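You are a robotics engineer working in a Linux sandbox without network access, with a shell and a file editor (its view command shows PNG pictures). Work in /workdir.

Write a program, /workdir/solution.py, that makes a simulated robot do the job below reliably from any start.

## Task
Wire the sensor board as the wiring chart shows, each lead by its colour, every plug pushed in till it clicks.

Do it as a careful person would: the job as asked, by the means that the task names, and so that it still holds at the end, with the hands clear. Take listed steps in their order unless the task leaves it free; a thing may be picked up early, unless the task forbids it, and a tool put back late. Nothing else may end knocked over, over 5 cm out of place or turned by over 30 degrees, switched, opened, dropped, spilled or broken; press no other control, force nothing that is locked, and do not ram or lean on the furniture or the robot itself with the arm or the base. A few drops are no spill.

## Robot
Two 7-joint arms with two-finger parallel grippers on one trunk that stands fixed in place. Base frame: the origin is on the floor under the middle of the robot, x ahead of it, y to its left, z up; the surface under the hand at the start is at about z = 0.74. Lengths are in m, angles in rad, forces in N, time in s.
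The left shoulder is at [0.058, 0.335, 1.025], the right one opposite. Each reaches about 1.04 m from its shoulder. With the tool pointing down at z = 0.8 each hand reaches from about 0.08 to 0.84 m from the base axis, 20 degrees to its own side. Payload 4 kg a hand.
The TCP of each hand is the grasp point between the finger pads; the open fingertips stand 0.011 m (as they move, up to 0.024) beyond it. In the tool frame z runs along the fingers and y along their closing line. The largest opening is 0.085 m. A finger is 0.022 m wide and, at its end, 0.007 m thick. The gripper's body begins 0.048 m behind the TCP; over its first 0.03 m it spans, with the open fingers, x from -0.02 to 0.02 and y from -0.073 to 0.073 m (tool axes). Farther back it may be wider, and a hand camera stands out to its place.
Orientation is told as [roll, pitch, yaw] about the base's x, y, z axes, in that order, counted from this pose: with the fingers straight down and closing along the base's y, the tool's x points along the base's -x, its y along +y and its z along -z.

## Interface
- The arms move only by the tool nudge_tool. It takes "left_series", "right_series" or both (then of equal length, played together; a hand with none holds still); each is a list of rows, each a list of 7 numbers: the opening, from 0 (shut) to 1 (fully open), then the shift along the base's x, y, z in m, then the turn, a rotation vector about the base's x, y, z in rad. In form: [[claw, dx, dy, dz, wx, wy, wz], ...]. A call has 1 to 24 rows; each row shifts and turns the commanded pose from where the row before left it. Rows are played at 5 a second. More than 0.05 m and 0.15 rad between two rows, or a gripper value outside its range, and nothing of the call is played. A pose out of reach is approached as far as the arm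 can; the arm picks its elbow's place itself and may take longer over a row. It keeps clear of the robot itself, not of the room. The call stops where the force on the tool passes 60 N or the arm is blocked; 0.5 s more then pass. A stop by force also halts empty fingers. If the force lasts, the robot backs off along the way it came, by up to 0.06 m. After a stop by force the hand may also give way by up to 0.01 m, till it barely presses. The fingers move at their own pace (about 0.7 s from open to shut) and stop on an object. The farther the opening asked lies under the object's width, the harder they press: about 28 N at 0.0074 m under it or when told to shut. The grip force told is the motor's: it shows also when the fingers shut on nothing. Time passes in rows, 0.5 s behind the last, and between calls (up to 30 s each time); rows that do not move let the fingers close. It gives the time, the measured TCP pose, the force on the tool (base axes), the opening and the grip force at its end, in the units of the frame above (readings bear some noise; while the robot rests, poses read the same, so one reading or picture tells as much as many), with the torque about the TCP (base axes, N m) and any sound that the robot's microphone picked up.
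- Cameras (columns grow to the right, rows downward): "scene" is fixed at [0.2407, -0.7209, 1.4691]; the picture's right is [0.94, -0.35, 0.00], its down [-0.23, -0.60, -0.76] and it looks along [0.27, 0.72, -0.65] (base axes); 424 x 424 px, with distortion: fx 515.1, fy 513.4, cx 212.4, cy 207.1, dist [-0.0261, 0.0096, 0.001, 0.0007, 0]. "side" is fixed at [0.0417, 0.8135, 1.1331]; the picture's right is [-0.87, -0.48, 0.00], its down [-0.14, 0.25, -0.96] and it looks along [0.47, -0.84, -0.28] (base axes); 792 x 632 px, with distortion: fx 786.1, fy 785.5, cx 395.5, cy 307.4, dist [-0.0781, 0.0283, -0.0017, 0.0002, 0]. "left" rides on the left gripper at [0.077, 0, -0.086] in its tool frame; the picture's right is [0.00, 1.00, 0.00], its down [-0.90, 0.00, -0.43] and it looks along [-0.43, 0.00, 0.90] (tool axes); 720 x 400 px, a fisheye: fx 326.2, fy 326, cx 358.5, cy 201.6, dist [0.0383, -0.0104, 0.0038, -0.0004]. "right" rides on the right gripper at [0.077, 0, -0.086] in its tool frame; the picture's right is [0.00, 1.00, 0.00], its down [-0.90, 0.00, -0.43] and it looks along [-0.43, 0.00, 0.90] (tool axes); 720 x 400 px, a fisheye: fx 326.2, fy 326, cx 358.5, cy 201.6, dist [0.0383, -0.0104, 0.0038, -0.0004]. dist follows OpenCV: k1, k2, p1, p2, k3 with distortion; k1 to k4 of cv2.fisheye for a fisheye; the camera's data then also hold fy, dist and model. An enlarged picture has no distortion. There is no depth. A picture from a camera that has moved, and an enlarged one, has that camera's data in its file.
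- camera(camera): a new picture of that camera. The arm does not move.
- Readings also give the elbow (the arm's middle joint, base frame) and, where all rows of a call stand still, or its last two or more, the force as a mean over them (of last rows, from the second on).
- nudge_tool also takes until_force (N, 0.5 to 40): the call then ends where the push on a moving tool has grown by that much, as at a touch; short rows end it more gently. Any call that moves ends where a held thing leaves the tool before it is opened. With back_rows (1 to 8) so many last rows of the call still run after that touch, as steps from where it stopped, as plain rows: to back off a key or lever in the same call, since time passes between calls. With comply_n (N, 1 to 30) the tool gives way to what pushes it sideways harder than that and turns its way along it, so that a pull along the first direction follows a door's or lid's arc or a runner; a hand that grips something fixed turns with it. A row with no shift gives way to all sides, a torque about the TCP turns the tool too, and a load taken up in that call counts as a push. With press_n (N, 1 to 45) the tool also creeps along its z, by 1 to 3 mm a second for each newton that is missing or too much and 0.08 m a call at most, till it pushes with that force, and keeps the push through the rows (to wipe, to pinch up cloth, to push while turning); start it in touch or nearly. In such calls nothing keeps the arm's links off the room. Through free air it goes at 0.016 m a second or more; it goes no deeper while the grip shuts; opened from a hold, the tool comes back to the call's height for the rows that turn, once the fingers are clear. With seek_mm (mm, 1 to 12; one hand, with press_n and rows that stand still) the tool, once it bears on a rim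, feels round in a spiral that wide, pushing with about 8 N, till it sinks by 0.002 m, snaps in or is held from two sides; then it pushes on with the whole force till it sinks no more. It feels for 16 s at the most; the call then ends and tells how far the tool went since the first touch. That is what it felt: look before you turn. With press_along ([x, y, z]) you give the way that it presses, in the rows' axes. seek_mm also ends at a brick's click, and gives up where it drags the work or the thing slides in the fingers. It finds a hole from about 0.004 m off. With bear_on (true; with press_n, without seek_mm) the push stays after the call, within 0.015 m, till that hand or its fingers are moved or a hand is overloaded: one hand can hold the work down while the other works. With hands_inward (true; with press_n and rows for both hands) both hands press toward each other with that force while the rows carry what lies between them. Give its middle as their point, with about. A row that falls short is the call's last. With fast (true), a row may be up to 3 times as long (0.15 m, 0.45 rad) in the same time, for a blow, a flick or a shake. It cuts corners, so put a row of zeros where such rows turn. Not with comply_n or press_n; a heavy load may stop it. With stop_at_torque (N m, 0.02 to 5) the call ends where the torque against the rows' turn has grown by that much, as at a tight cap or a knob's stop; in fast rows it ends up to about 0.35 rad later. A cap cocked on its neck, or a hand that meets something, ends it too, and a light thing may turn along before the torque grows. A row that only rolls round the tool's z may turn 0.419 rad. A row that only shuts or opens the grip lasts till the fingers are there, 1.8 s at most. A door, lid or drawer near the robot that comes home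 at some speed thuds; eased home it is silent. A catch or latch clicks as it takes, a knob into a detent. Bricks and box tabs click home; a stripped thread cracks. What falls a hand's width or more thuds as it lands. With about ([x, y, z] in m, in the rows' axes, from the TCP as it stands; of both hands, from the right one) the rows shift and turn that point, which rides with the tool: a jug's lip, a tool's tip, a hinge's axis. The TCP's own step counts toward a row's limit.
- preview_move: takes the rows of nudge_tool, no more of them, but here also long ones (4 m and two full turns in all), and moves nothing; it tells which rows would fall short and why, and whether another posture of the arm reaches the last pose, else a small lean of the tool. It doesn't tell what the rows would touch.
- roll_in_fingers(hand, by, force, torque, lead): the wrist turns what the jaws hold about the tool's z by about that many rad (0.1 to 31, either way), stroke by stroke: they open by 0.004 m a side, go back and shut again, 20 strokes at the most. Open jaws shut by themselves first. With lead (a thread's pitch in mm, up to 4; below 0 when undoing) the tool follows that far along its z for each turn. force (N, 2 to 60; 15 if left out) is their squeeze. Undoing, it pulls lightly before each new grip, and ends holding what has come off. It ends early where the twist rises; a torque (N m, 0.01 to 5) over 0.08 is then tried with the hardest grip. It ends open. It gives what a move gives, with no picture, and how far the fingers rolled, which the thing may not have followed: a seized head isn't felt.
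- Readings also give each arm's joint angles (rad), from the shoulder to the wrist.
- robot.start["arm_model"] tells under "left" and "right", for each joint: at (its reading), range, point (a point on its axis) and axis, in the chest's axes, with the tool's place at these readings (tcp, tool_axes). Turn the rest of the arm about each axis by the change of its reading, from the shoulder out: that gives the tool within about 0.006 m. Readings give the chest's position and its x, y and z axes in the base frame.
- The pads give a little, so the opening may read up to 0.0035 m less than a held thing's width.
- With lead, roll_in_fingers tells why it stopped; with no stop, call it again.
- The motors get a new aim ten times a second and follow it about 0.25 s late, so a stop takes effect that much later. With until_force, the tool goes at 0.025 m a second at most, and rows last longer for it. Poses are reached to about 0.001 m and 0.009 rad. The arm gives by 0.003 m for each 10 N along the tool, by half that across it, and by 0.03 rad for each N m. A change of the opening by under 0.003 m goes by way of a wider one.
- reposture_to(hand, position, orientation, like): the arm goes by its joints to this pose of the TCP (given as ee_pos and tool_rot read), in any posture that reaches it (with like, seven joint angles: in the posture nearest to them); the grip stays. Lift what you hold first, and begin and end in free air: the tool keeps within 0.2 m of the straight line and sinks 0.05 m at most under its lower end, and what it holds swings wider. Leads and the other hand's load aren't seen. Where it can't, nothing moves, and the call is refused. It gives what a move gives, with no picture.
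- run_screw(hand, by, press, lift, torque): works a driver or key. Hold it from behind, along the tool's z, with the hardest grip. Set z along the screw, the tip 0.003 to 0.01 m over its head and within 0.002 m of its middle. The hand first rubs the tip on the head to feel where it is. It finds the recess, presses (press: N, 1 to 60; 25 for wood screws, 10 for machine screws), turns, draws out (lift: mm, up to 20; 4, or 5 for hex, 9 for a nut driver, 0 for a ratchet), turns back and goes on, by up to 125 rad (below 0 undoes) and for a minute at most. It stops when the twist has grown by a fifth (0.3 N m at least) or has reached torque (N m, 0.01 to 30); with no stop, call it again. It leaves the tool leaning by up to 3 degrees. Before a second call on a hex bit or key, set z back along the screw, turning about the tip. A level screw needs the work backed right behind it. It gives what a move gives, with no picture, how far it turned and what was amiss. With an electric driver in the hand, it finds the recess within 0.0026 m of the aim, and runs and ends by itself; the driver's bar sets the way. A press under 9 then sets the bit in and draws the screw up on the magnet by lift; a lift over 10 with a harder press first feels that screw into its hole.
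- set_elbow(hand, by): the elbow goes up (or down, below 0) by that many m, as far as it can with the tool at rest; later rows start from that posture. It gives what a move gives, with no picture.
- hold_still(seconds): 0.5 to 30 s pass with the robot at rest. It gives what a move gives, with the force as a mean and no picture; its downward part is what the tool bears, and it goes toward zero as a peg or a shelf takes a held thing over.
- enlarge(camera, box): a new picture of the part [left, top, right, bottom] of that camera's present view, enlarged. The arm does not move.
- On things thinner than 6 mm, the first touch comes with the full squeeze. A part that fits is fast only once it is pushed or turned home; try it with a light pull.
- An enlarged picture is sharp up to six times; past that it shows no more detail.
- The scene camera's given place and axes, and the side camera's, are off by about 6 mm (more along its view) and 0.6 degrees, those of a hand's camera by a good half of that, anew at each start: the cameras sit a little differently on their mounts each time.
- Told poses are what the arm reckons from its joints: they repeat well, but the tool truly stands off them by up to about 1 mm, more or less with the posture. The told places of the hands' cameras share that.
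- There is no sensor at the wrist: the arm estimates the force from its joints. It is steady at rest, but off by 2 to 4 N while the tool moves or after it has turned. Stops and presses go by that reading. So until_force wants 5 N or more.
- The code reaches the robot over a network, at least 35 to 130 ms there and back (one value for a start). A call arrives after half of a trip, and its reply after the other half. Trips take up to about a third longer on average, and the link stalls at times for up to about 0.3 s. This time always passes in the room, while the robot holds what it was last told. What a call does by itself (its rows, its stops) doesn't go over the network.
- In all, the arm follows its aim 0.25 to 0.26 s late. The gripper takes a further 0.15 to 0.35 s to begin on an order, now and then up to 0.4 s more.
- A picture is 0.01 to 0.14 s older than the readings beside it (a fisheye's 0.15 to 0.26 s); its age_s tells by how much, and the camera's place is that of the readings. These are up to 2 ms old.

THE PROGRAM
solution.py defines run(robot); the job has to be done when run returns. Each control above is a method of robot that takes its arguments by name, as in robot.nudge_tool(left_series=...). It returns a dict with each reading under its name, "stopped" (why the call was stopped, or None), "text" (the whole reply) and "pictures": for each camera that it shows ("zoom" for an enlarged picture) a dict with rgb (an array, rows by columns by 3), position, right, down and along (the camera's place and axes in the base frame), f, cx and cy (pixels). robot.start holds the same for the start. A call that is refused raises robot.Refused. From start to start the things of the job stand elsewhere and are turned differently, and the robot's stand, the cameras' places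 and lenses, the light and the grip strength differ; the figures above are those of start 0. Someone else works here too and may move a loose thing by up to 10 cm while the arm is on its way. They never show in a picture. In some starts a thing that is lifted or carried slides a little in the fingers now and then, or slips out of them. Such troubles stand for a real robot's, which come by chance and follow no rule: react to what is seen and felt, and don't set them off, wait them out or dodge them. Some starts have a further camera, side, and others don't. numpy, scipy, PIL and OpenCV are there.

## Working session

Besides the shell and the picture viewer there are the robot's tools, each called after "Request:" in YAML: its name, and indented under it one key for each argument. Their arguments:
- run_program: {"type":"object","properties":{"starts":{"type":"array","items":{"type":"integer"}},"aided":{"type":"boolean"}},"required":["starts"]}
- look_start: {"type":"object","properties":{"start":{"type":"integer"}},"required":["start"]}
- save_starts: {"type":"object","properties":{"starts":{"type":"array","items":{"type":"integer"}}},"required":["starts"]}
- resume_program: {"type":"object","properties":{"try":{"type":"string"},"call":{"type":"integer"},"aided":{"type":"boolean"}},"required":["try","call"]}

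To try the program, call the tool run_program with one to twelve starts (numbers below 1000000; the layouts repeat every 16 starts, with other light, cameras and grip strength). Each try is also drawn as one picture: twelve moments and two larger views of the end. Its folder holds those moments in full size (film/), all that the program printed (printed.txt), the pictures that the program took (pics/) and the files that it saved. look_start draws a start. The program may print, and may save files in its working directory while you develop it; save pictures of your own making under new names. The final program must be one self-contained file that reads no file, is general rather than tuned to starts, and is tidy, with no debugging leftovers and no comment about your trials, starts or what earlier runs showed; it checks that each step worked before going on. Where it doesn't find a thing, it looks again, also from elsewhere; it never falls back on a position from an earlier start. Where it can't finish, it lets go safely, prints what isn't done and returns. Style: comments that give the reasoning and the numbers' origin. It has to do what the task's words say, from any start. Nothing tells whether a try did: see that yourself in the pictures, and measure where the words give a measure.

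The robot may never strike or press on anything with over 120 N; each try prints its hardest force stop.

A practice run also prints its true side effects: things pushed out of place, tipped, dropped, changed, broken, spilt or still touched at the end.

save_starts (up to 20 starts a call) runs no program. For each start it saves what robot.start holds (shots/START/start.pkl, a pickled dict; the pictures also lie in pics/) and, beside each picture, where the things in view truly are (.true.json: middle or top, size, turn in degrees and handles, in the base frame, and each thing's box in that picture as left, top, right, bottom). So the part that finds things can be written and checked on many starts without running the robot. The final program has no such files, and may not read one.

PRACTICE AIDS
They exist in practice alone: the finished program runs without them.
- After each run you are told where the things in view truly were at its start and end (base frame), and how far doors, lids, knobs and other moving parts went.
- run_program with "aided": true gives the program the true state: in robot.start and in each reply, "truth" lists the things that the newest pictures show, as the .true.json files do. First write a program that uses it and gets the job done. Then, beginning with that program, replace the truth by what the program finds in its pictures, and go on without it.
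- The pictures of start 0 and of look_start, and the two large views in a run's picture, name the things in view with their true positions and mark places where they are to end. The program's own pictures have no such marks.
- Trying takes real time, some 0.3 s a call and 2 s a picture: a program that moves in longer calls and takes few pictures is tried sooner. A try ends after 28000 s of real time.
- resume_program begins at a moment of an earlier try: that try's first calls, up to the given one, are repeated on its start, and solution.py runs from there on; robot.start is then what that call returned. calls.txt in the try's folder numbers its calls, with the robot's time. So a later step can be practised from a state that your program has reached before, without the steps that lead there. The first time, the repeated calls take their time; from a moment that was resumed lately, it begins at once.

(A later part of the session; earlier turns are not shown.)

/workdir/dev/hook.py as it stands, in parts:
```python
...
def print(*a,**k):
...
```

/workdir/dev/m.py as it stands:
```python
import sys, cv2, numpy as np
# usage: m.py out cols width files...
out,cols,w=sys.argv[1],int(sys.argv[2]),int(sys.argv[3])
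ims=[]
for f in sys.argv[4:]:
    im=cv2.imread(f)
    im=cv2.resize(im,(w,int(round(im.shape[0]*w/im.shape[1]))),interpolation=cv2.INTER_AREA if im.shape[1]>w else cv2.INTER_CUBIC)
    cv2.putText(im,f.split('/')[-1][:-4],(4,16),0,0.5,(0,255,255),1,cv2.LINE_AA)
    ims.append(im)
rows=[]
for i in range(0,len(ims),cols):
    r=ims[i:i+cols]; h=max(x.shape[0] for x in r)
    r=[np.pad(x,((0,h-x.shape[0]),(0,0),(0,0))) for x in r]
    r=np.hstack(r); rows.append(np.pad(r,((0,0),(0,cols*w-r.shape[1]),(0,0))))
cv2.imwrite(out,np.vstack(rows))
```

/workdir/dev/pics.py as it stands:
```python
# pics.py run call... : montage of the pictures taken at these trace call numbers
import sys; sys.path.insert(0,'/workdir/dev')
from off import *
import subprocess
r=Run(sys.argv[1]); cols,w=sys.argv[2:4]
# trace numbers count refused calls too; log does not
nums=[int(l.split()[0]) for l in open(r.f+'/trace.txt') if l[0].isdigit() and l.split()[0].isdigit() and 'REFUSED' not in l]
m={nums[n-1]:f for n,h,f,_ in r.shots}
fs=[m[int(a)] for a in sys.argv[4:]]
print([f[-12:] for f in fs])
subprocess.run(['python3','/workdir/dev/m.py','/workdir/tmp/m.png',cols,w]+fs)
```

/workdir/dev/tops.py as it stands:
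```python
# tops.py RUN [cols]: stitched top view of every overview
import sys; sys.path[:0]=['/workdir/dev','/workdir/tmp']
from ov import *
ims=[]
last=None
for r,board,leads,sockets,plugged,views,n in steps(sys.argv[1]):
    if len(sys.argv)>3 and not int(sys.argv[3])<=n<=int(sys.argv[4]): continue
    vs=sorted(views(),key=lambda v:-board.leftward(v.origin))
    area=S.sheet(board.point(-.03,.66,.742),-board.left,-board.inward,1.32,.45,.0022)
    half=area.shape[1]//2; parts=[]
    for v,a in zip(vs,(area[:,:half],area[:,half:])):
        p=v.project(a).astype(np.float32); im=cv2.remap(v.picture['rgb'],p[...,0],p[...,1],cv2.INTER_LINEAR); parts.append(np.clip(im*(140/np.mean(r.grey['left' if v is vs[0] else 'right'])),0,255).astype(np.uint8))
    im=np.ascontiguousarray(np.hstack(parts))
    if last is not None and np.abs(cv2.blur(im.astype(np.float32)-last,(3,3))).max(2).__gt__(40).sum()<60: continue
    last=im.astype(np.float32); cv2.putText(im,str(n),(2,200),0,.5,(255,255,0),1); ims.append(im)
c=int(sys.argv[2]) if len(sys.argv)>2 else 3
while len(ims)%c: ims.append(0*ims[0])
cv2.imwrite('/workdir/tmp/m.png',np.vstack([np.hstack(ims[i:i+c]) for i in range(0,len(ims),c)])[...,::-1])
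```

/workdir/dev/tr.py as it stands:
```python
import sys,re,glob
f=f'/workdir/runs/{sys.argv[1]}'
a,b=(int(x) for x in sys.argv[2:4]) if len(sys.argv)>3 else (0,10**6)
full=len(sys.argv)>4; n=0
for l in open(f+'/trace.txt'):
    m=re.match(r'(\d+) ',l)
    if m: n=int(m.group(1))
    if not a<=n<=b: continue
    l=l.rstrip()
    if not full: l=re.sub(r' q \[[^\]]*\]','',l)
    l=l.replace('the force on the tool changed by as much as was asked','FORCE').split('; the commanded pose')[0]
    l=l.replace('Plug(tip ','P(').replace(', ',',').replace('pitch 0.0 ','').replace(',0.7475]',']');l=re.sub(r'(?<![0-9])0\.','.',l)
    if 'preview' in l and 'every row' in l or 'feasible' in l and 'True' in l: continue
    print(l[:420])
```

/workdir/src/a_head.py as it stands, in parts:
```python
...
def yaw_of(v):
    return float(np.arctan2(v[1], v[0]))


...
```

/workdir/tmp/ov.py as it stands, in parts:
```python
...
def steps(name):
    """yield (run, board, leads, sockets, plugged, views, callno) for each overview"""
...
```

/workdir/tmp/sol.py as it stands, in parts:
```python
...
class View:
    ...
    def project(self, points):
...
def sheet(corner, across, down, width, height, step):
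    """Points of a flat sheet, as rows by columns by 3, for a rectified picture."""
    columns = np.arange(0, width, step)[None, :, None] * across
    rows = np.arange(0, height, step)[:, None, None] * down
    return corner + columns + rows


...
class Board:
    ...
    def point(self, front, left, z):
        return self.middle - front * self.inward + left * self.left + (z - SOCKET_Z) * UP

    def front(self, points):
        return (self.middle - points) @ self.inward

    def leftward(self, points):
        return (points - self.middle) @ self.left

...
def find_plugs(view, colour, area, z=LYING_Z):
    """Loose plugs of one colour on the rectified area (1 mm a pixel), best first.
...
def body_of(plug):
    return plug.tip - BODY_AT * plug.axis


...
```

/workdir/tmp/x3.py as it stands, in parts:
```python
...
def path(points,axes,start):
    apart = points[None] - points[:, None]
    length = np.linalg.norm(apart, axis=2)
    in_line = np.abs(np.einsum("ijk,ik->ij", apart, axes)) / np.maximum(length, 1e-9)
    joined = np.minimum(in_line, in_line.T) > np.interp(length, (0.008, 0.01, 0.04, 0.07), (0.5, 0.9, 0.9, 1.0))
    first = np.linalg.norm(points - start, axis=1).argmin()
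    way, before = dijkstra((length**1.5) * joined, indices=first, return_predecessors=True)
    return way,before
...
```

```bash
cd /workdir && python dev/tr.py 021_start100 97 129 | grep -v 'extr\|camera' | cut -c1-200; python dev/pics.py 021_start100 4 450 102 115 128 215
```

```text
97 nudge l t225 [.371,.211,1.0634] [-.0,.0,-.0] F [-1.5,-.1,-1.7] op .0851
   > table 1: 76/168/-72 46/151/-90 | 3: 164/54/-102 208/45/-108 | 5: 277/-120/108 259/-128/108
## shift [lead 1,P([.5679,.1681] yaw -90 sc .98)]
99 nudge r t233 [.3215,-.5585,1.0996] [.0,-.0,-.0] F [.7,.1,-.6] op .0851
101 nudge l t236 [.5526,.5027,.8179] [.0,.0,-.64] F [.4,-1.1,2.4] op .0365
102 enlarge l
   > clutter 1 oooo
103 nudge l t238 [.5526,.5026,.8181] [.0,.0,-.64] F [.3,-1.3,2.2] op .0144
104 nudge l t239 [.552,.4991,.7854] [-.0,.0,-.86] F [.2,-2.9,.3] op .0144
105 nudge l t241 [.5524,.5,.7679] [.0,-.0,-.87] F [-1.9,.8,10.8] op .0148
PRINT Setback: the fingers met something on their way down.
## recover []
106 nudge l t243 [.5521,.5,.7684] [.0,.0,-.86] F [1.4,1.6,1.6] op .0217
107 nudge l t245 [.5323,.4997,.894] [.0,.0,-.86] F [-.6,.7,-.5] op .0217
108 nudge l t247 [.412,.2905,1.0637] [.0,-.0,-.0] F [-2.2,1.2,-.8] op .0851
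110 nudge r t251 [.4081,-.1889,1.0639] [-.0,.0,-.0] F [1.3,.3,.0] op .0851
   > table 1: 47/151/-90 77/167/-72 | 3: 209/44/-108 166/53/-102 | 5: 260/-128/108 278/-119/108
## shift [lead 1,P([.5669,.1681] yaw -90 sc .99)]
112 nudge r t258 [.3209,-.56,1.0999] [-.0,.0,-.0] F [1.6,-.2,-.3] op .0851
114 nudge l t261 [.5235,.5031,.8185] [.0,.0,.7] F [-2.9,5.9,-1.0] op .0365
115 enlarge l
   > clutter 2 oooooooooo
116 nudge l t263 [.5235,.5031,.8187] [.0,.0,.7] F [-3.3,5.7,-1.4] op .0144
117 nudge l t264 [.5249,.5056,.7852] [.0,.0,.47] F [-2.2,5.1,-.9] op .0144
118 nudge l t266 [.5244,.5055,.766] [.0,-.0,.47] F [-1.1,.7,6.0] op .0144
PRINT Setback: the fingers met something on their way down.
## recover []
119 nudge l t267 [.5243,.5054,.766] [.0,-.0,.47] F [.4,-.5,.8] op .0203
120 nudge l t269 [.5039,.5059,.8939] [-.0,.0,.47] F [.5,-1.2,-.3] op .0203
121 nudge l t272 [.391,.2002,1.0636] [.0,.0,-.01] F [.2,-2.2,-.3] op .0851
123 nudge r t276 [.3882,-.0994,1.0635] [.0,-.0,-.0] F [-1.3,.0,-.6] op .0851
   > table 1: 77/168/-72 46/151/-90 | 3: 164/52/-102 208/45/-108 | 5: 276/-120/108 259/-129/108
## shift [lead 1,P([.5679,.1681] yaw -90 sc 1.00)]
125 nudge r t284 [.32,-.5602,1.1002] [.0,-.01,.0] F [-.3,1.3,.3] op .0851
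127 nudge l t288 [.5137,.3002,.8188] [-.0,.0,1.83] F [-3.5,2.4,-2.6] op .0359
128 enlarge l
   > clutter 3 (1.7)(1.8)(1.6)(1.8)(1.8)(1.6)(1.7)(1.8)(1.7)(1.8)(1.7)(1.7)(1.7)(1.8)
PRINT Setback: lead 1 has no room for the fingers there.
## recover []
129 nudge l t290 [.4935,.3003,.9492] [-.0,.0,1.83] F [-3.2,2.5,-2.4] op .0359
['127_zoom.png', '142_zoom.png', '157_zoom.png', '252_zoom.png']
```

View /workdir/tmp/m.png

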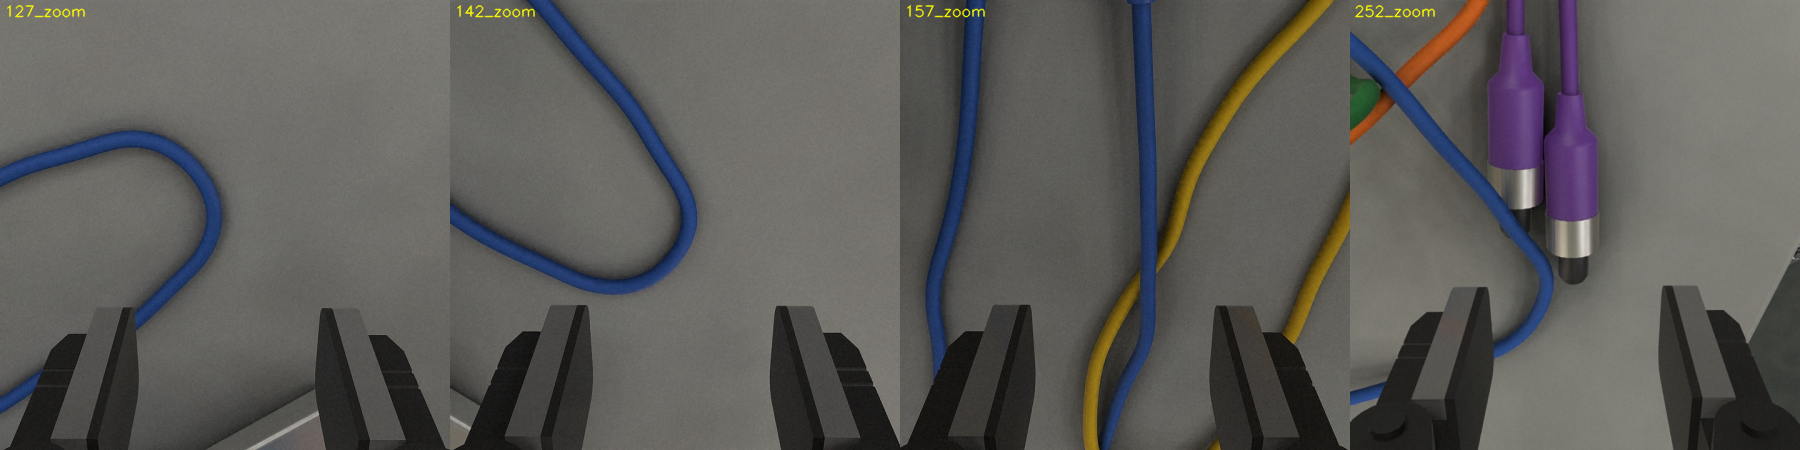

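```bash
cd /workdir && python dev/tops.py 021_start105 3 0 380; python dev/tr.py 021_start105 20 52 | grep -v 'extr\|camera' | cut -c1-200 | head -50
```

```text
20 nudge l t62 [.3202,.56,1.1005] [-.01,-.0,.0] F [-1.2,.0,-1.3] op .0851
22 nudge r t65 [.4961,-.1906,.8211] [.0,-.19,1.15] F [-2.6,-3.0,-.1] op .0361
23 enlarge r
   > fit_lying_plug  = P([.5137,-.1565] yaw 67 sc 1.00)
   > clutter 1 ooo
24 nudge r t67 [.4961,-.1906,.8213] [.0,-.19,1.15] F [-2.5,-3.0,.0] op .0221
25 nudge r t68 [.4986,-.1913,.7879] [.0,-.18,1.17] F [-2.6,-1.8,.4] op .0221
26 nudge r t70 [.4991,-.1917,.7665] [.0,-.18,1.17] F [.1,-2.4,-1.4] op .0221
## squeeze [right,lead 4,H([.5,-.188] yaw 67 s .034)]
27 nudge r t71 [.4991,-.1917,.7667] [.0,-.18,1.17] F [.3,-2.0,-1.5] op .0147
28 nudge r t77 [.4197,-.469,1.0988] [.0,-.69,-.36] F [2.4,.7,-.3] op .0147
29 nudge r t82 [.4867,-.3289,1.3116] [.0,-1.0,.0] F [.2,.6,-1.0] op .0147
30 nudge r t87 [.5134,-.0158,.8219] [-.0,-.19,.0] F [1.7,1.1,-1.4] op .0147
31 nudge r t88 [.5135,-.0159,.8222] [-.0,-.19,.0] F [1.5,.6,-.9] op .0147
32 enlarge r
   > fit_held_plug  = P([.5514,-.0158,.8047] yaw -0 pitch 2.2 sc 1.00)
   > sockets [(-.3,-.4,.94)]
33 nudge r t90 [.5682,-.0174,.8088] [.0,-.15,.0] F [1.7,2.3,-.1] op .0147
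34 nudge r t93 [.5846,-.0172,.8084] [.0,-.14,.0] F [-.7,-1.4,1.1] op .0147 heard: snap stopped in row 9 (right hand): FORCE
PRINT lead 4: clicked into port 4.
35 nudge r t94 [.5845,-.0172,.8085] [.0,-.15,.0] F [.9,-1.2,1.0] op .0216
36 nudge r t96 [.5575,-.0174,.9383] [.0,-.15,.0] F [.5,-.7,-.1] op .0216
37 nudge r t98 [.3668,-.16,1.063] [-.0,.0,-.01] F [-1.4,1.6,-1.5] op .0851
39 nudge l t101 [.3671,.1602,1.0645] [.0,-.0,.0] F [.1,.4,-.9] op .0851
   > table 1: 103/89/-108 63/78/-108 | 3: 193/86/-114 155/69/-114 | 4: 34/-53/24 | 5: 200/-15/78 241/-5/78 | 6: 288/117/-90 247/119/-90
## shift [lead 4,P([.6065,-.0397] yaw 24 sc .97)]
41 nudge r t110 [.3206,-.5595,1.0997] [-.0,-.0,.0] F [.7,.2,1.5] op .0851
43 nudge l t113 [.5462,-.0691,.8187] [-.0,.0,.46] F [.4,-.4,-.7] op .0363
44 enlarge l
   > clutter 1 ooooooooo
45 nudge l t114 [.5461,-.069,.8188] [-.0,.0,.46] F [.1,.3,-.6] op .0145
46 nudge l t116 [.5461,-.0678,.785] [.01,.0,.48] F [-1.3,-.8,-.3] op .0145
47 nudge l t117 [.5463,-.0678,.7643] [.01,.0,.48] F [2.1,.9,2.3] op .0145
## squeeze [left,lead 4,H([.546,-.068] yaw 28 s .068),0]
48 nudge l t119 [.5465,-.0682,.7642] [.0,.0,.48] F [2.4,-.3,3.7] op .0069
PRINT Setback: the fingers shut to 6.9 mm on lead 4.
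## recover []
49 nudge l t120 [.5455,-.0665,.7641] [.01,.0,.48] F [2.0,1.2,4.5] op .0129
50 nudge l t122 [.5257,-.0681,.8932] [.0,.0,.48] F [.8,.5,.0] op .0129
51 nudge l t125 [.4072,.2406,1.0643] [.0,-.0,.0] F [1.0,.8,-1.6] op .0851
```

View /workdir/tmp/m.png

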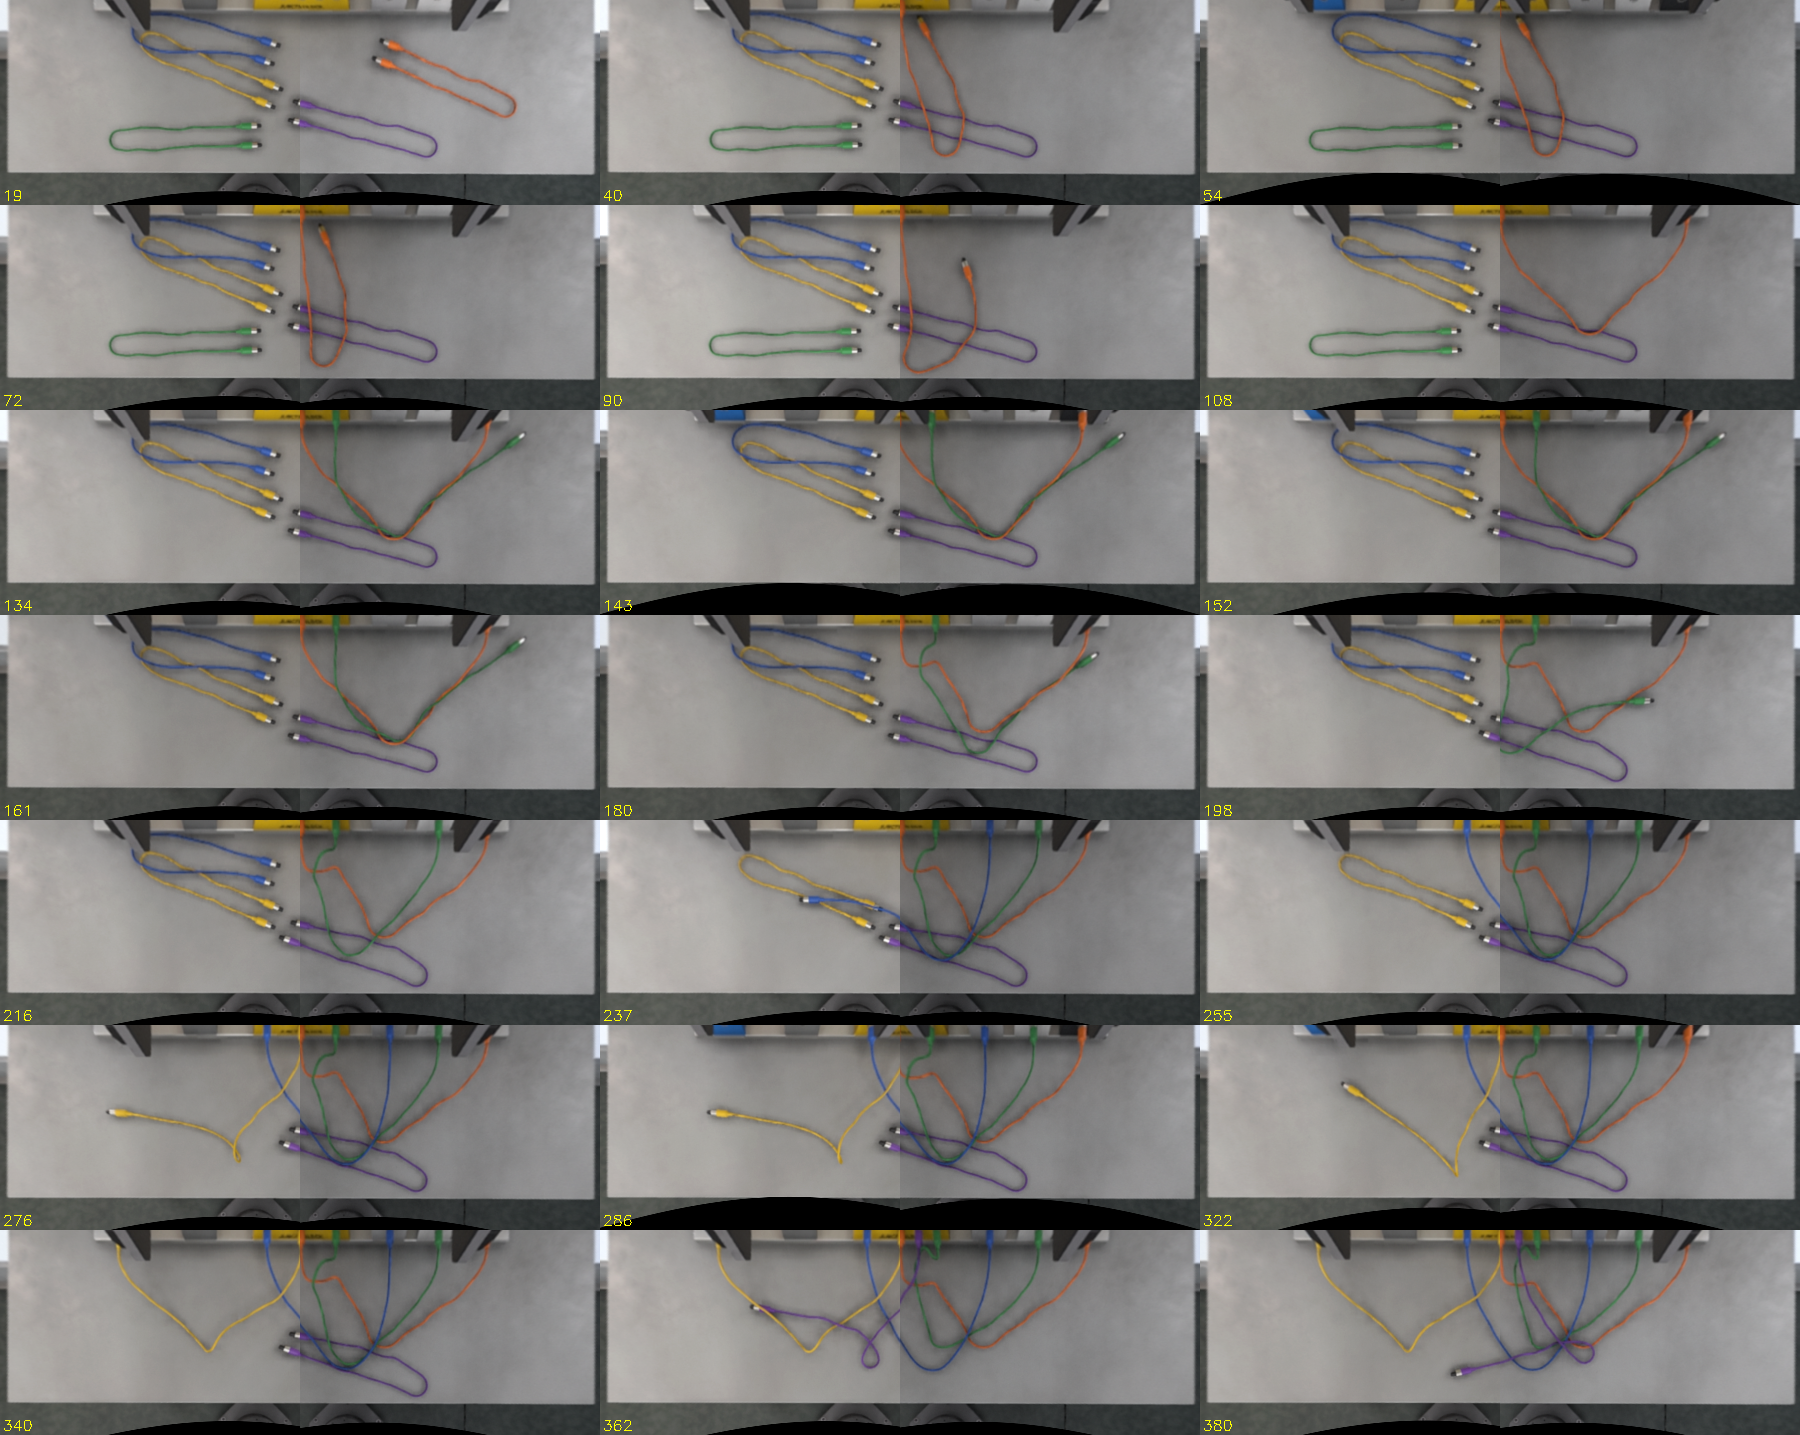

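```bash
cd /workdir && cat src/d_plug.py
```

```text
# ---------------------------------------------------------------- plugs

def plug_template():
    """Patches of a lying plug as (distance from the tip, sideways) and their
    weights: body, boot, then collar and flanks, which lack the colour."""
    patches = ((np.linspace(0.026, 0.041, 6), (-0.005, -0.002, 0.002, 0.005), 0.6),
               (np.linspace(0.046, 0.062, 6), (-0.001, 0.001), 0.25),
               (np.linspace(0.012, 0.018, 3), (-0.004, 0, 0.004), -0.3),
               (np.linspace(0.026, 0.041, 4), (-0.0115, 0.0115), -0.25),
               (np.linspace(0.051, 0.058, 3), (-0.0075, 0.0075), -0.15))
    points = [grid(along, across) for along, across, _ in patches]
    return np.vstack(points), np.concatenate([np.full(len(p), w / len(p)) for p, (_, _, w) in zip(points, patches)])


def find_plugs(view, colour, area, z=LYING_Z):
    """Loose plugs of one colour on the rectified area (1 mm a pixel), best first.
    The body is three times as thick as the cable; the dark nose gives the sense."""
    area = area + (z - area[0, 0, 2]) * UP
    mask, tint = view.mask(colour), view.tint(colour)
    thick = cv2.filter2D(view.sample(mask, area), -1, disc(13) / disc(13).sum())
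    peaks = np.argwhere((thick == ndimage.maximum_filter(thick, 13)) & (thick > 0.55))
    peaks = sorted(peaks, key=lambda p: -thick[tuple(p)])
    template, weights = plug_template()
    nose = grid(np.linspace(0.002, 0.008, 4), (-0.002, 0, 0.002))
    dark = np.clip((0.7 - view.value) / 0.25, 0, 1) * (1 - mask)
    poses = grid(np.radians(np.arange(0, 360, 6)), np.arange(0.024, 0.043, 0.002), np.arange(-0.003, 0.0031, 0.0015))
    axis = np.c_[np.cos(poses[:, 0]), np.sin(poses[:, 0]), np.zeros(len(poses))]
    left = np.cross(UP, axis)
    found, tried = [], []
    for peak in peaks:
        middle = area[tuple(peak)]
        if len(tried) == 12 or any(np.linalg.norm(middle - t) < 0.008 for t in tried):
            continue
        tried.append(middle)
        tips = middle + poses[:, 1:2] * axis + poses[:, 2:] * left

        def seen(image, patch):
            return view.sample(image, tips[:, None] - patch[:, :1] * axis[:, None] + patch[:, 1:] * left[:, None])

        score = seen(mask, template) @ weights + 0.3 * seen(dark, nose).mean(1)
        best = score.argmax()
        # Blur lets a cable that ends behind something pass for a plug. Measured at
        # half its colour's strength it is under 11 mm wide, a plug 14 mm or more.
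        body = view.sample(tint, sheet(tips[best] - 0.026 * axis[best] + 0.012 * left[best], -left[best], -axis[best], 0.024, 0.016, 0.001))
        thin = excess(13 - np.median(np.sum(body > body.max() / 2, 1)))
        found.append(Plug(tips[best], axis[best], score[best] / 1.15 - 0.06 * thin))
    plugs = []
    for plug in sorted(found, key=lambda p: -p.score):
        if plug.score > 0.58 and all(np.linalg.norm(body_of(plug) - body_of(p)) > 0.012 for p in plugs):
            plugs.append(plug)
    return plugs


def body_of(plug):
    return plug.tip - BODY_AT * plug.axis


def outline(view, tip, axis):
    """The coloured part's outline as this camera sees it: points in the plug's
    frame, and their outward normals in the picture."""
    turn = np.linspace(0, 2 * np.pi, 48, endpoint=False)
    stations = PLUG_PROFILE + ((PLUG_LENGTH, CABLE_RADIUS + 0.0003), (0.07, CABLE_RADIUS + 0.0003))
    rings = [np.c_[np.full(48, -s), r * np.cos(turn), r * np.sin(turn)] for s, r in stations]
    pieces = []
    for ring_pair in list(zip(rings[:3], rings[1:4])) + [rings[4:]]:
        local = np.vstack(ring_pair)
        pixels = view.project(tip + local @ frame(axis)).astype(np.float32)
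        hull = cv2.convexHull(pixels, returnPoints=False).ravel()
        pieces.append((local[hull], pixels[hull]))
    points, normals = [], []
    for index, (local, pixels) in enumerate(pieces[:3]):
        others = [p for i, (_, p) in enumerate(pieces) if i != index]
        for a in range(len(local)):
            edge = pixels[a] - pixels[a - 1]
            normal = np.array([edge[1], -edge[0]]) / max(np.linalg.norm(edge), 1e-6)
            normal *= np.sign(normal @ (pixels[a] - pixels.mean(0)))
            count = max(1, round(np.linalg.norm(local[a] - local[a - 1]) / 0.001))
            for share in (np.arange(count) + 0.5) / count:
                beyond = tuple(map(float, pixels[a - 1] + share * edge + 0.3 * normal))
                if all(cv2.pointPolygonTest(other, beyond, False) < 0 for other in others):
                    points.append(local[a - 1] + share * (local[a] - local[a - 1]))
                    normals.append(normal)
    return np.array(points), np.array(normals)


def fit_plug(view, colour, guess, slack, start=None, search=0.004, half_width=1.0):
    """The pose whose outline meets the colour's edges in an enlarged picture
    taken from behind. slack is the guess's doubt: along, sideways, up, yaw and
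    pitch; the search begins that many (start) off it. Edges more than half_width
    beside the axis are left out. The score is the share of the outline that
    found its edge."""
    tint = cv2.GaussianBlur(view.tint(colour), (0, 0), 1.0)
    axes, middle = frame(guess.axis), body_of(guess)
    per_metre = view.focal[0] / np.linalg.norm(middle - view.origin)
    # A sixth unknown is how far the colour bleeds over its edge: 0.06 mm or so.
    slack = np.r_[slack, 0.00007]

    def pose(x):
        axis = heading(x[3], x[4]) @ axes
        return middle + x[:3] @ axes + BODY_AT * axis, axis

    def seen(x, local):
        tip, axis = pose(x)
        return view.project(tip + local @ frame(axis))

    x, score = np.zeros(6) if start is None else np.r_[start, 0.0], 0.0
    for reach in (search, 0.6 * search, 0.0015, 0.001, 0.0007):
        local, normals = outline(view, *pose(x))
        keep = np.abs(local[:, 1]) < half_width
        local, normals = local[keep], normals[keep]
        pixels = seen(x, local)
        steps = np.linspace(-1, 1, 41) * reach * per_metre
        line = pixels[:, None] + steps[:, None] * normals[:, None]
        gap = max(1.5, 0.2 * reach * per_metre) * normals[:, None]
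        drop = sample_pixels(tint, line - gap) - sample_pixels(tint, line + gap)
        # Near the strongest drop the response is flat, so take its middle.
        near = np.abs(steps - steps[drop.argmax(1)][:, None]) <= np.linalg.norm(gap[0])
        weight = np.clip(drop - 0.6 * drop.max(1, keepdims=True), 1e-9, None) * near
        edge = (weight @ steps) / weight.sum(1)
        sure = np.clip(drop.max(1) / 0.2 - 0.25, 0, 1)

        def misses(x):
            return (np.sum((seen(x, local) - pixels) * normals, 1) - edge) / per_metre + 0.00006 + x[5]

        # Neighbouring points err together, so each counts as if 0.5 mm in doubt.
        x = x + slack * least_squares(lambda d: np.r_[sure * misses(x + slack * d) / 0.0005, x / slack + d],
                                      np.zeros(6), loss="soft_l1", f_scale=0.6, max_nfev=20).x
        score = np.mean((sure > 0.5) & (np.abs(misses(x)) < 0.0005))
    return Plug(*pose(x), score)


def fit_lying_plug(view, colour, guess):
    """The plug that lies within 35 mm of the guess, or None."""
    near = [p for p in find_plugs(view, colour, square(body_of(guess), 0.04)) if p.axis @ guess.axis > 0.8]
    if not near:
        return None
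    rough = min(near, key=lambda p: np.linalg.norm(body_of(p) - body_of(guess)))
    plug = fit_plug(view, colour, rough, (0.005, 0.004, 0.002, 0.2, 0.06))
    if plug.score < 0.55:
        return None
    # Height and pitch are in doubt by 0.8 mm and 0.025 rad; a plug within three
    # times that of lying flat does lie flat, as does one that would dip into the table.
    if body_of(plug)[2] - LYING_Z < 0.0025 and plug.axis[2] < 0.075:
        axis = heading(yaw_of(plug.axis))
        body = view.on_plane(view.project(body_of(plug)), LYING_Z * UP, UP)
        return Plug(body + BODY_AT * axis, axis, plug.score)
    return plug


def fit_held_plug(view, colour, guess):
    """As fit_plug, for a plug between the pads. They fix it sideways, but it may
    have slid along itself or tipped, so the best overlap is searched first. The
    pads mirror the colour, so the edges next to them are left out."""
    inside = grid(np.linspace(0.024, 0.042, 7), (-0.005, 0, 0.005), (0.005,))
    inside = np.vstack([inside, grid(np.linspace(0.047, 0.054, 4), (-0.002, 0.002), (0.0,))])
    outside = np.vstack([grid((0.013, 0.016, 0.019), (-0.003, 0, 0.003), (0.007,)),
                         grid((0.053, 0.056, 0.059), (-0.0056, 0.0056), (0.0,))])
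    mask, axes = view.mask(colour), frame(guess.axis)

    def overlap(slide, pitch):
        axis = heading(0.0, pitch) @ axes
        tip = body_of(guess) + slide * guess.axis + BODY_AT * axis
        filled, spilled = (view.sample(mask, tip + (p * [-1, 1, 1]) @ frame(axis)).mean() for p in (inside, outside))
        return filled - 0.7 * spilled - 0.1 * abs(pitch) - 2 * abs(slide)

    slide, pitch = max(grid(np.arange(-0.02, 0.0201, 0.001), np.arange(-0.6, 0.61, 0.1)), key=lambda x: overlap(*x))
    return fit_plug(view, colour, guess, (0.003, 0.0005, 0.001, 0.02, 0.06), [slide, 0, 0, 0, pitch], 0.0025, 0.0058)


def shows_plugged(view, board, lead, socket):
    """The socket's ring is hidden, and the lead's colour stands where body and boot
    should be, though other cables may pass before them."""
    points = socket - np.linspace(0.012, 0.036, 13)[:, None] * board.inward
    return not find_sockets(view, board, socket, 0.005, 0.005) and view.sample(view.mask(lead.colour), points).mean() > 0.3
```

```bash
cd /workdir && cat > tmp/x6.py <<'EOF'
import sys; sys.path[:0]=['/workdir/dev','/workdir/tmp']
from ov import *
ims=[]
for spec in sys.argv[1:]:
    run,call,ln,f,l=spec.split(':')
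    for r,board,leads,sockets,plugged,views,n in steps(run):
        if n==int(call): break
    vs=views(); lead=[x for x in leads if x.name[-1]==ln][0]
    s=board.point(float(f)/1000,float(l)/1000,.7475)
    area=S.sheet(board.point(0.42, 0.65, S.CABLE_Z), -board.left, board.inward, 1.3, 0.405, 0.001)
    for v in vs:
        a=S.sheet(s+[.075,.075,0],[0,-1,0],[-1,0,0],.15,.15,.0004); p=v.project(a).astype(np.float32)
        im=cv2.remap(v.picture['rgb'],p[...,0],p[...,1],cv2.INTER_CUBIC)[:375,:375].copy()
        ps=list(S.find_plugs(v,lead.colour,area))
        print(spec,round(board.leftward(v.origin),2),[(round(1000*board.front(S.body_of(p))),round(1000*board.leftward(S.body_of(p))),round(np.degrees(S.yaw_of(p.axis))),round(p.score,2)) for p in ps])
        ims.append(im)
cv2.imwrite('/workdir/tmp/m.png',np.hstack(ims)[...,::-1])
EOF
python tmp/x6.py 021_start105:134:6:70:-470 021_start105:362:5:180:290
```

```text
021_start105:134:6:70:-470 -0.16 [(42, -466, -54, np.float64(0.68)), (7, -81, -174, np.float64(0.61))]
021_start105:134:6:70:-470 0.16 [(7, -111, 0, np.float64(0.65))]
021_start105:362:5:180:290 0.16 []
021_start105:362:5:180:290 -0.16 []
```

View /workdir/tmp/m.png

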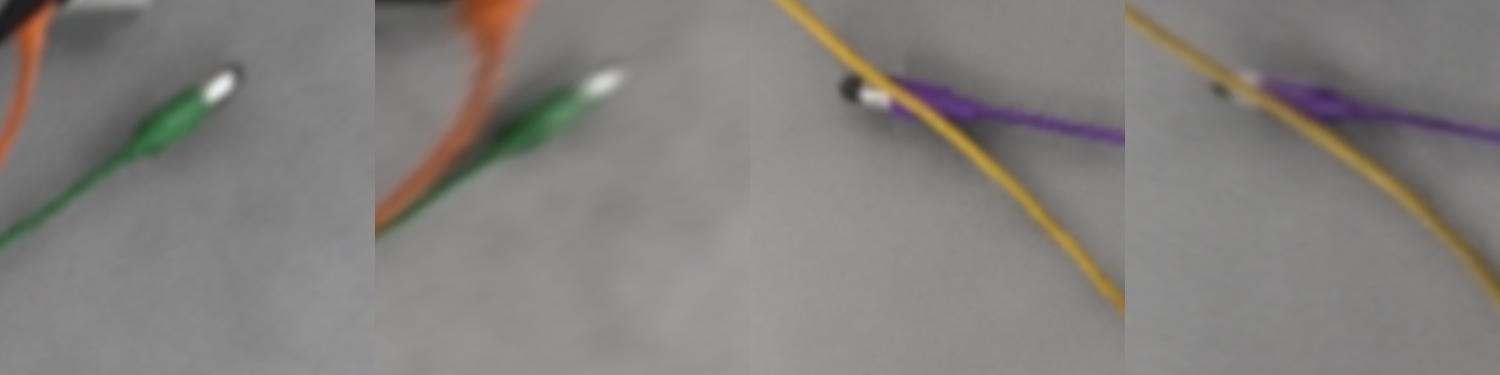

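```bash
cd /workdir && python dev/tops.py 021_start110 3 170 400; python dev/tr.py 021_start110 204 330 | grep -v 'extr\|camera\|preview' | cut -c1-170 | grep -v '^[0-9]* nudge.*op .085' | head -120
```

```text
   > table 3: 205/92/-78 234/90/-96
## plug_in [left,lead 3,P([.4106,.0093] yaw -78 sc .99),port 3,[[.4185,.0415,.74],[.4796,.4498]]]
210 nudge l t461 [.4017,.0473,.8215] [.0,-.19,-1.36] F [-3.7,2.3,.0] op .0359
211 enlarge l
   > fit_lying_plug  = P([.4134,.0049] yaw -82 sc 1.00)
   > clutter 2 ooo
212 nudge l t463 [.4018,.0473,.8217] [.0,-.19,-1.36] F [-4.0,2.3,-.3] op .0218
213 nudge l t464 [.4083,.0421,.7879] [-.0,-.19,-1.44] F [-2.2,2.4,-1.3] op .0218
214 nudge l t466 [.4086,.0416,.7672] [-.0,-.19,-1.44] F [-2.0,.9,1.2] op .0218
## squeeze [left,lead 3,H([.409,.039] yaw -82 s .034)]
215 nudge l t467 [.4087,.0417,.767] [-.0,-.19,-1.44] F [-2.0,1.3,1.0] op .0148
216 nudge l t473 [.4186,.0413,1.2352] [-.0,-.88,-.69] F [.3,-.5,-.2] op .0148
217 nudge l t478 [.4808,.4286,1.4327] [.01,-1.17,.21] F [2.9,.3,.6] op .0148
218 nudge l t484 [.4942,.0061,.9561] [.0,-.39,-.17] F [.4,-.6,1.2] op .0148
219 nudge l t486 [.51,-.0335,.8235] [.0,-.19,-.01] F [1.7,-1.6,.6] op .0148
220 enlarge l
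   > fit_held_plug  = P([.5447,-.0338,.806] yaw -1 pitch 3.4 sc .56)
   > sockets []
221 nudge l t489 [.5699,-.034,.8096] [.0,-.13,.01] F [1.1,-.2,1.6] op .0148
222 nudge l t491 [.593,-.0349,.8078] [.0,-.12,.0] F [-15.9,1.8,.7] op .0144
223 nudge l t494 [.5241,-.0327,.8264] [-.0,-.14,.01] F [1.2,-2.2,-1.4] op .0144
224 nudge l t495 [.5146,-.0334,.8251] [.0,-.13,.01] F [-.2,-2.1,-.4] op .0144
225 enlarge l
   > fit_held_plug  = P([.5363,-.0332,.7828] yaw -0 pitch -42.7 sc .72)
   > sockets [(1.0,1.1,.94)]
226 nudge l t498 [.5581,-.0328,.8076] [.0,-.87,.0] F [-.5,-1.6,-1.1] op .0144
227 nudge l t500 [.5822,-.0353,.8079] [.0,-.87,.0] F [-15.8,3.4,4.6] op .0144
228 nudge l t503 [.5136,-.0301,.8224] [.0,-.89,.02] F [.3,.5,-.7] op .0144
229 nudge l t504 [.5033,-.0328,.8219] [-.0,-.88,.01] F [1.4,.7,-.8] op .0144
230 enlarge l
   > fit_held_plug  = P([.5143,-.0318,.8142] yaw -0 pitch 13.3 sc .53)
   > sockets []
PRINT Setback: the plug of lead 3 is held so that the hand would meet the board.
## recover []
231 nudge l t505 [.4879,-.0331,.8225] [-.0,-.88,.01] F [1.8,1.3,-.3] op .0144
## lay_down [left,lead 3,H([.488,-.033] yaw 0 s .034),None]
233 nudge l t506 [.485,-.0328,.8259] [-.0,-.88,.01] F [.7,1.4,-.8] op .0144
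234 nudge l t515 [.466,.0263,.7891] [-.01,-.19,.01] F [.5,.1,6.7] op .0144
235 nudge l t517 [.467,.0262,.7866] [-.01,-.2,.01] F [3.3,-1.1,3.9] op .0144 stopped in row 5 (left hand): FORCE
236 nudge l t519 [.4672,.0268,.7876] [-.01,-.2,.01] F [1.7,-.2,-1.4] op .0204
237 nudge l t521 [.4343,.0269,.9134] [-.0,-.19,.01] F [1.1,-.6,-1.5] op .0204
   > table 3: 176/-25/-114 138/452/72
## plug_in [left,lead 3,P([.482,.4336] yaw 72 sc .74),port 3,[[.4726,.0988,.74],[.4796,.4498]]]
244 nudge l t535 [.4695,.3975,.821] [-.0,-.19,1.25] F [3.1,-2.8,-1.1] op .0359
245 enlarge l
   > fit_lying_plug  = P([.479,.4286] yaw 74 sc 1.00)
   > clutter 3 ooo
246 nudge l t537 [.4696,.3973,.8212] [-.0,-.19,1.25] F [2.8,-3.0,-1.1] op .0218
247 nudge l t538 [.4689,.3922,.7882] [.0,-.19,1.28] F [4.3,-2.0,-1.0] op .0218
248 nudge l t540 [.4682,.3929,.7661] [.0,-.19,1.28] F [-.6,-.8,.8] op .0218
## squeeze [left,lead 3,H([.469,.396] yaw 74 s .034)]
249 nudge l t541 [.4679,.3929,.766] [.0,-.19,1.28] F [-1.0,-.8,1.0] op .0144
250 nudge l t547 [.4699,.1769,1.0372] [-.0,-.6,-.34] F [-3.1,.6,.5] op .0144
251 nudge l t553 [.4771,.2869,1.4496] [-.01,-1.18,-.09] F [-1.6,1.4,-.1] op .0144
252 nudge l t559 [.4923,.0771,1.134] [.0,-.74,-.47] F [-2.1,2.3,.0] op .0144
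253 nudge l t562 [.5108,-.0343,.823] [-.0,-.19,-.0] F [-3.4,.8,.5] op .0144
254 enlarge l
   > fit_held_plug  = P([.5482,-.0344,.8066] yaw -0 pitch .5 sc .91)
   > sockets [(1.0,1.2,.94)]
255 nudge l t565 [.5663,-.0323,.807] [.0,-.18,-.0] F [-3.1,.4,.9] op .0144
256 nudge l t567 [.5828,-.0329,.8063] [.0,-.17,.0] F [-1.0,.5,-2.4] op .0144 heard: snap stopped in row 9 (left hand): FORCE
PRINT lead 3: clicked into port 3.
257 nudge l t568 [.5827,-.0332,.8082] [.0,-.18,.0] F [-.4,.6,-.9] op .0204
258 nudge l t570 [.5544,-.0329,.938] [.0,-.18,.0] F [-.7,1.3,-1.2] op .0204
   > table 3: 51/184/-60
## shift [lead 3,P([.574,.1054] yaw -60 sc .92)]
265 nudge l t584 [.3118,.0669,.8185] [.0,.0,.62] F [1.1,.9,.4] op .0359
266 enlarge l
   > clutter 1 (1.6)(1.5)(1.5)(1.5)(1.5)(1.6)(1.6)(1.5)(1.6)(1.6)(1.6)(1.6)
PRINT Setback: lead 3 has no room for the fingers there.
## recover []
267 nudge l t587 [.2919,.0661,.9486] [.0,.0,.62] F [1.0,-.5,-.8] op .0359
   > table 3: 52/184/-60
## plug_in [left,lead 3,P([.5734,.1046] yaw -60 sc .87),the device for port 3,None]
274 nudge l t599 [.5505,.1318,.824] [.3,.0,-1.04] F [-4.5,2.3,.7] op .0359
275 enlarge l
   > fit_lying_plug  = P([.5751,.1072] yaw -60 sc .90)
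   > clutter 2 ooH
PRINT Setback: a plug of lead 3 lies too near the board.
## recover []
276 nudge l t602 [.5187,.1242,.9519] [.3,.0,-1.04] F [-2.4,1.8,-.2] op .0359
   > table 3: 52/184/-60
## shift [lead 3,P([.573,.1051] yaw -60 sc .94)]
283 nudge r t618 [.3014,.0479,.8184] [-.01,-.0,1.44] F [.8,2.0,-2.1] op .0359
284 enlarge r
   > clutter 3 (1.0)o(1.2)oo
285 nudge r t620 [.3014,.0478,.8185] [-.01,-.0,1.44] F [1.0,2.2,-2.7] op .0148
286 nudge r t621 [.3021,.0527,.7846] [.0,-.0,1.46] F [1.2,.8,-.7] op .0148
287 nudge r t622 [.3026,.052,.7643] [.0,-.0,1.46] F [.3,3.4,.2] op .0148
## squeeze [right,lead 3,H([.302,.052] yaw 83 s .394),0]
288 nudge r t624 [.3027,.0519,.7643] [.0,-.0,1.46] F [.6,2.6,-.2] op .0037
## lay_down [right,lead 3,H([.302,.052] yaw 83 s .394),[.573,.1051]]
290 nudge r t625 [.3018,.0478,.7667] [.0,-.0,1.46] F [.2,2.4,-2.8] op .0037
291 nudge r t641 [.3431,-.1879,.7828] [.0,.0,1.45] F [2.8,2.0,1.1] op .0037
292 nudge r t642 [.3433,-.1873,.7654] [.0,.0,1.45] F [-1.6,1.6,.2] op .0037
293 nudge r t644 [.3432,-.1874,.7655] [.0,.0,1.45] F [-2.1,.0,-.5] op .0104
294 nudge r t646 [.328,-.1837,.896] [-.0,-.01,1.46] F [9.6,7.0,-5.7] op .0115
PRINT lead 3: shifted by a hold 394 mm from its tip.
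   > table 3: 85/-68/6
## plug_in [left,lead 3,P([.5558,-.1146] yaw 6 sc .95),the device for port 3,None]
302 nudge l t661 [.5187,-.1183,.8224] [-.0,-.18,.11] F [-1.2,.1,-1.8] op .0359
303 enlarge l
   > fit_lying_plug  = P([.5553,-.1143] yaw 6 sc 1.00)
   > clutter 4 ooo
304 nudge l t662 [.5186,-.1184,.8225] [-.0,-.18,.11] F [-.9,-.1,-1.9] op .0218
305 nudge l t664 [.5176,-.1177,.7879] [.0,-.19,.11] F [-.8,.6,-.5] op .0218
306 nudge l t666 [.5186,-.1189,.7663] [.0,-.19,.11] F [-.1,.4,-.3] op .0218
## squeeze [left,lead 3,H([.522,-.118] yaw 6 s .034)]
307 nudge l t668 [.5185,-.119,.7668] [.0,-.19,.11] F [-.3,.2,.1] op .0148
308 nudge l t674 [.5117,.3245,.8241] [-.0,-.19,-.0] F [-1.6,.3,.4] op .0148
309 enlarge l
   > fit_held_plug  = P([.5481,.3243,.8034] yaw -0 pitch -3.6 sc .95)
   > sockets [(-.0,.0,.95)]
310 nudge l t676 [.5667,.3254,.8089] [-.0,-.25,.0] F [-.3,.6,-.6] op .0148
311 nudge l t678 [.5837,.3253,.8075] [.0,-.24,.0] F [-1.1,-.7,1.9] op .0148 heard: snap stopped in row 9 (left hand): FORCE
PRINT lead 3: clicked into the device for port 3.
312 nudge l t680 [.584,.3257,.8079] [-.0,-.25,.0] F [.3,.3,.4] op .0215
313 nudge l t681 [.5516,.3256,.937] [-.0,-.25,.0] F [.2,-.5,.4] op .0215
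## check_seated []
315 enlarge l
```

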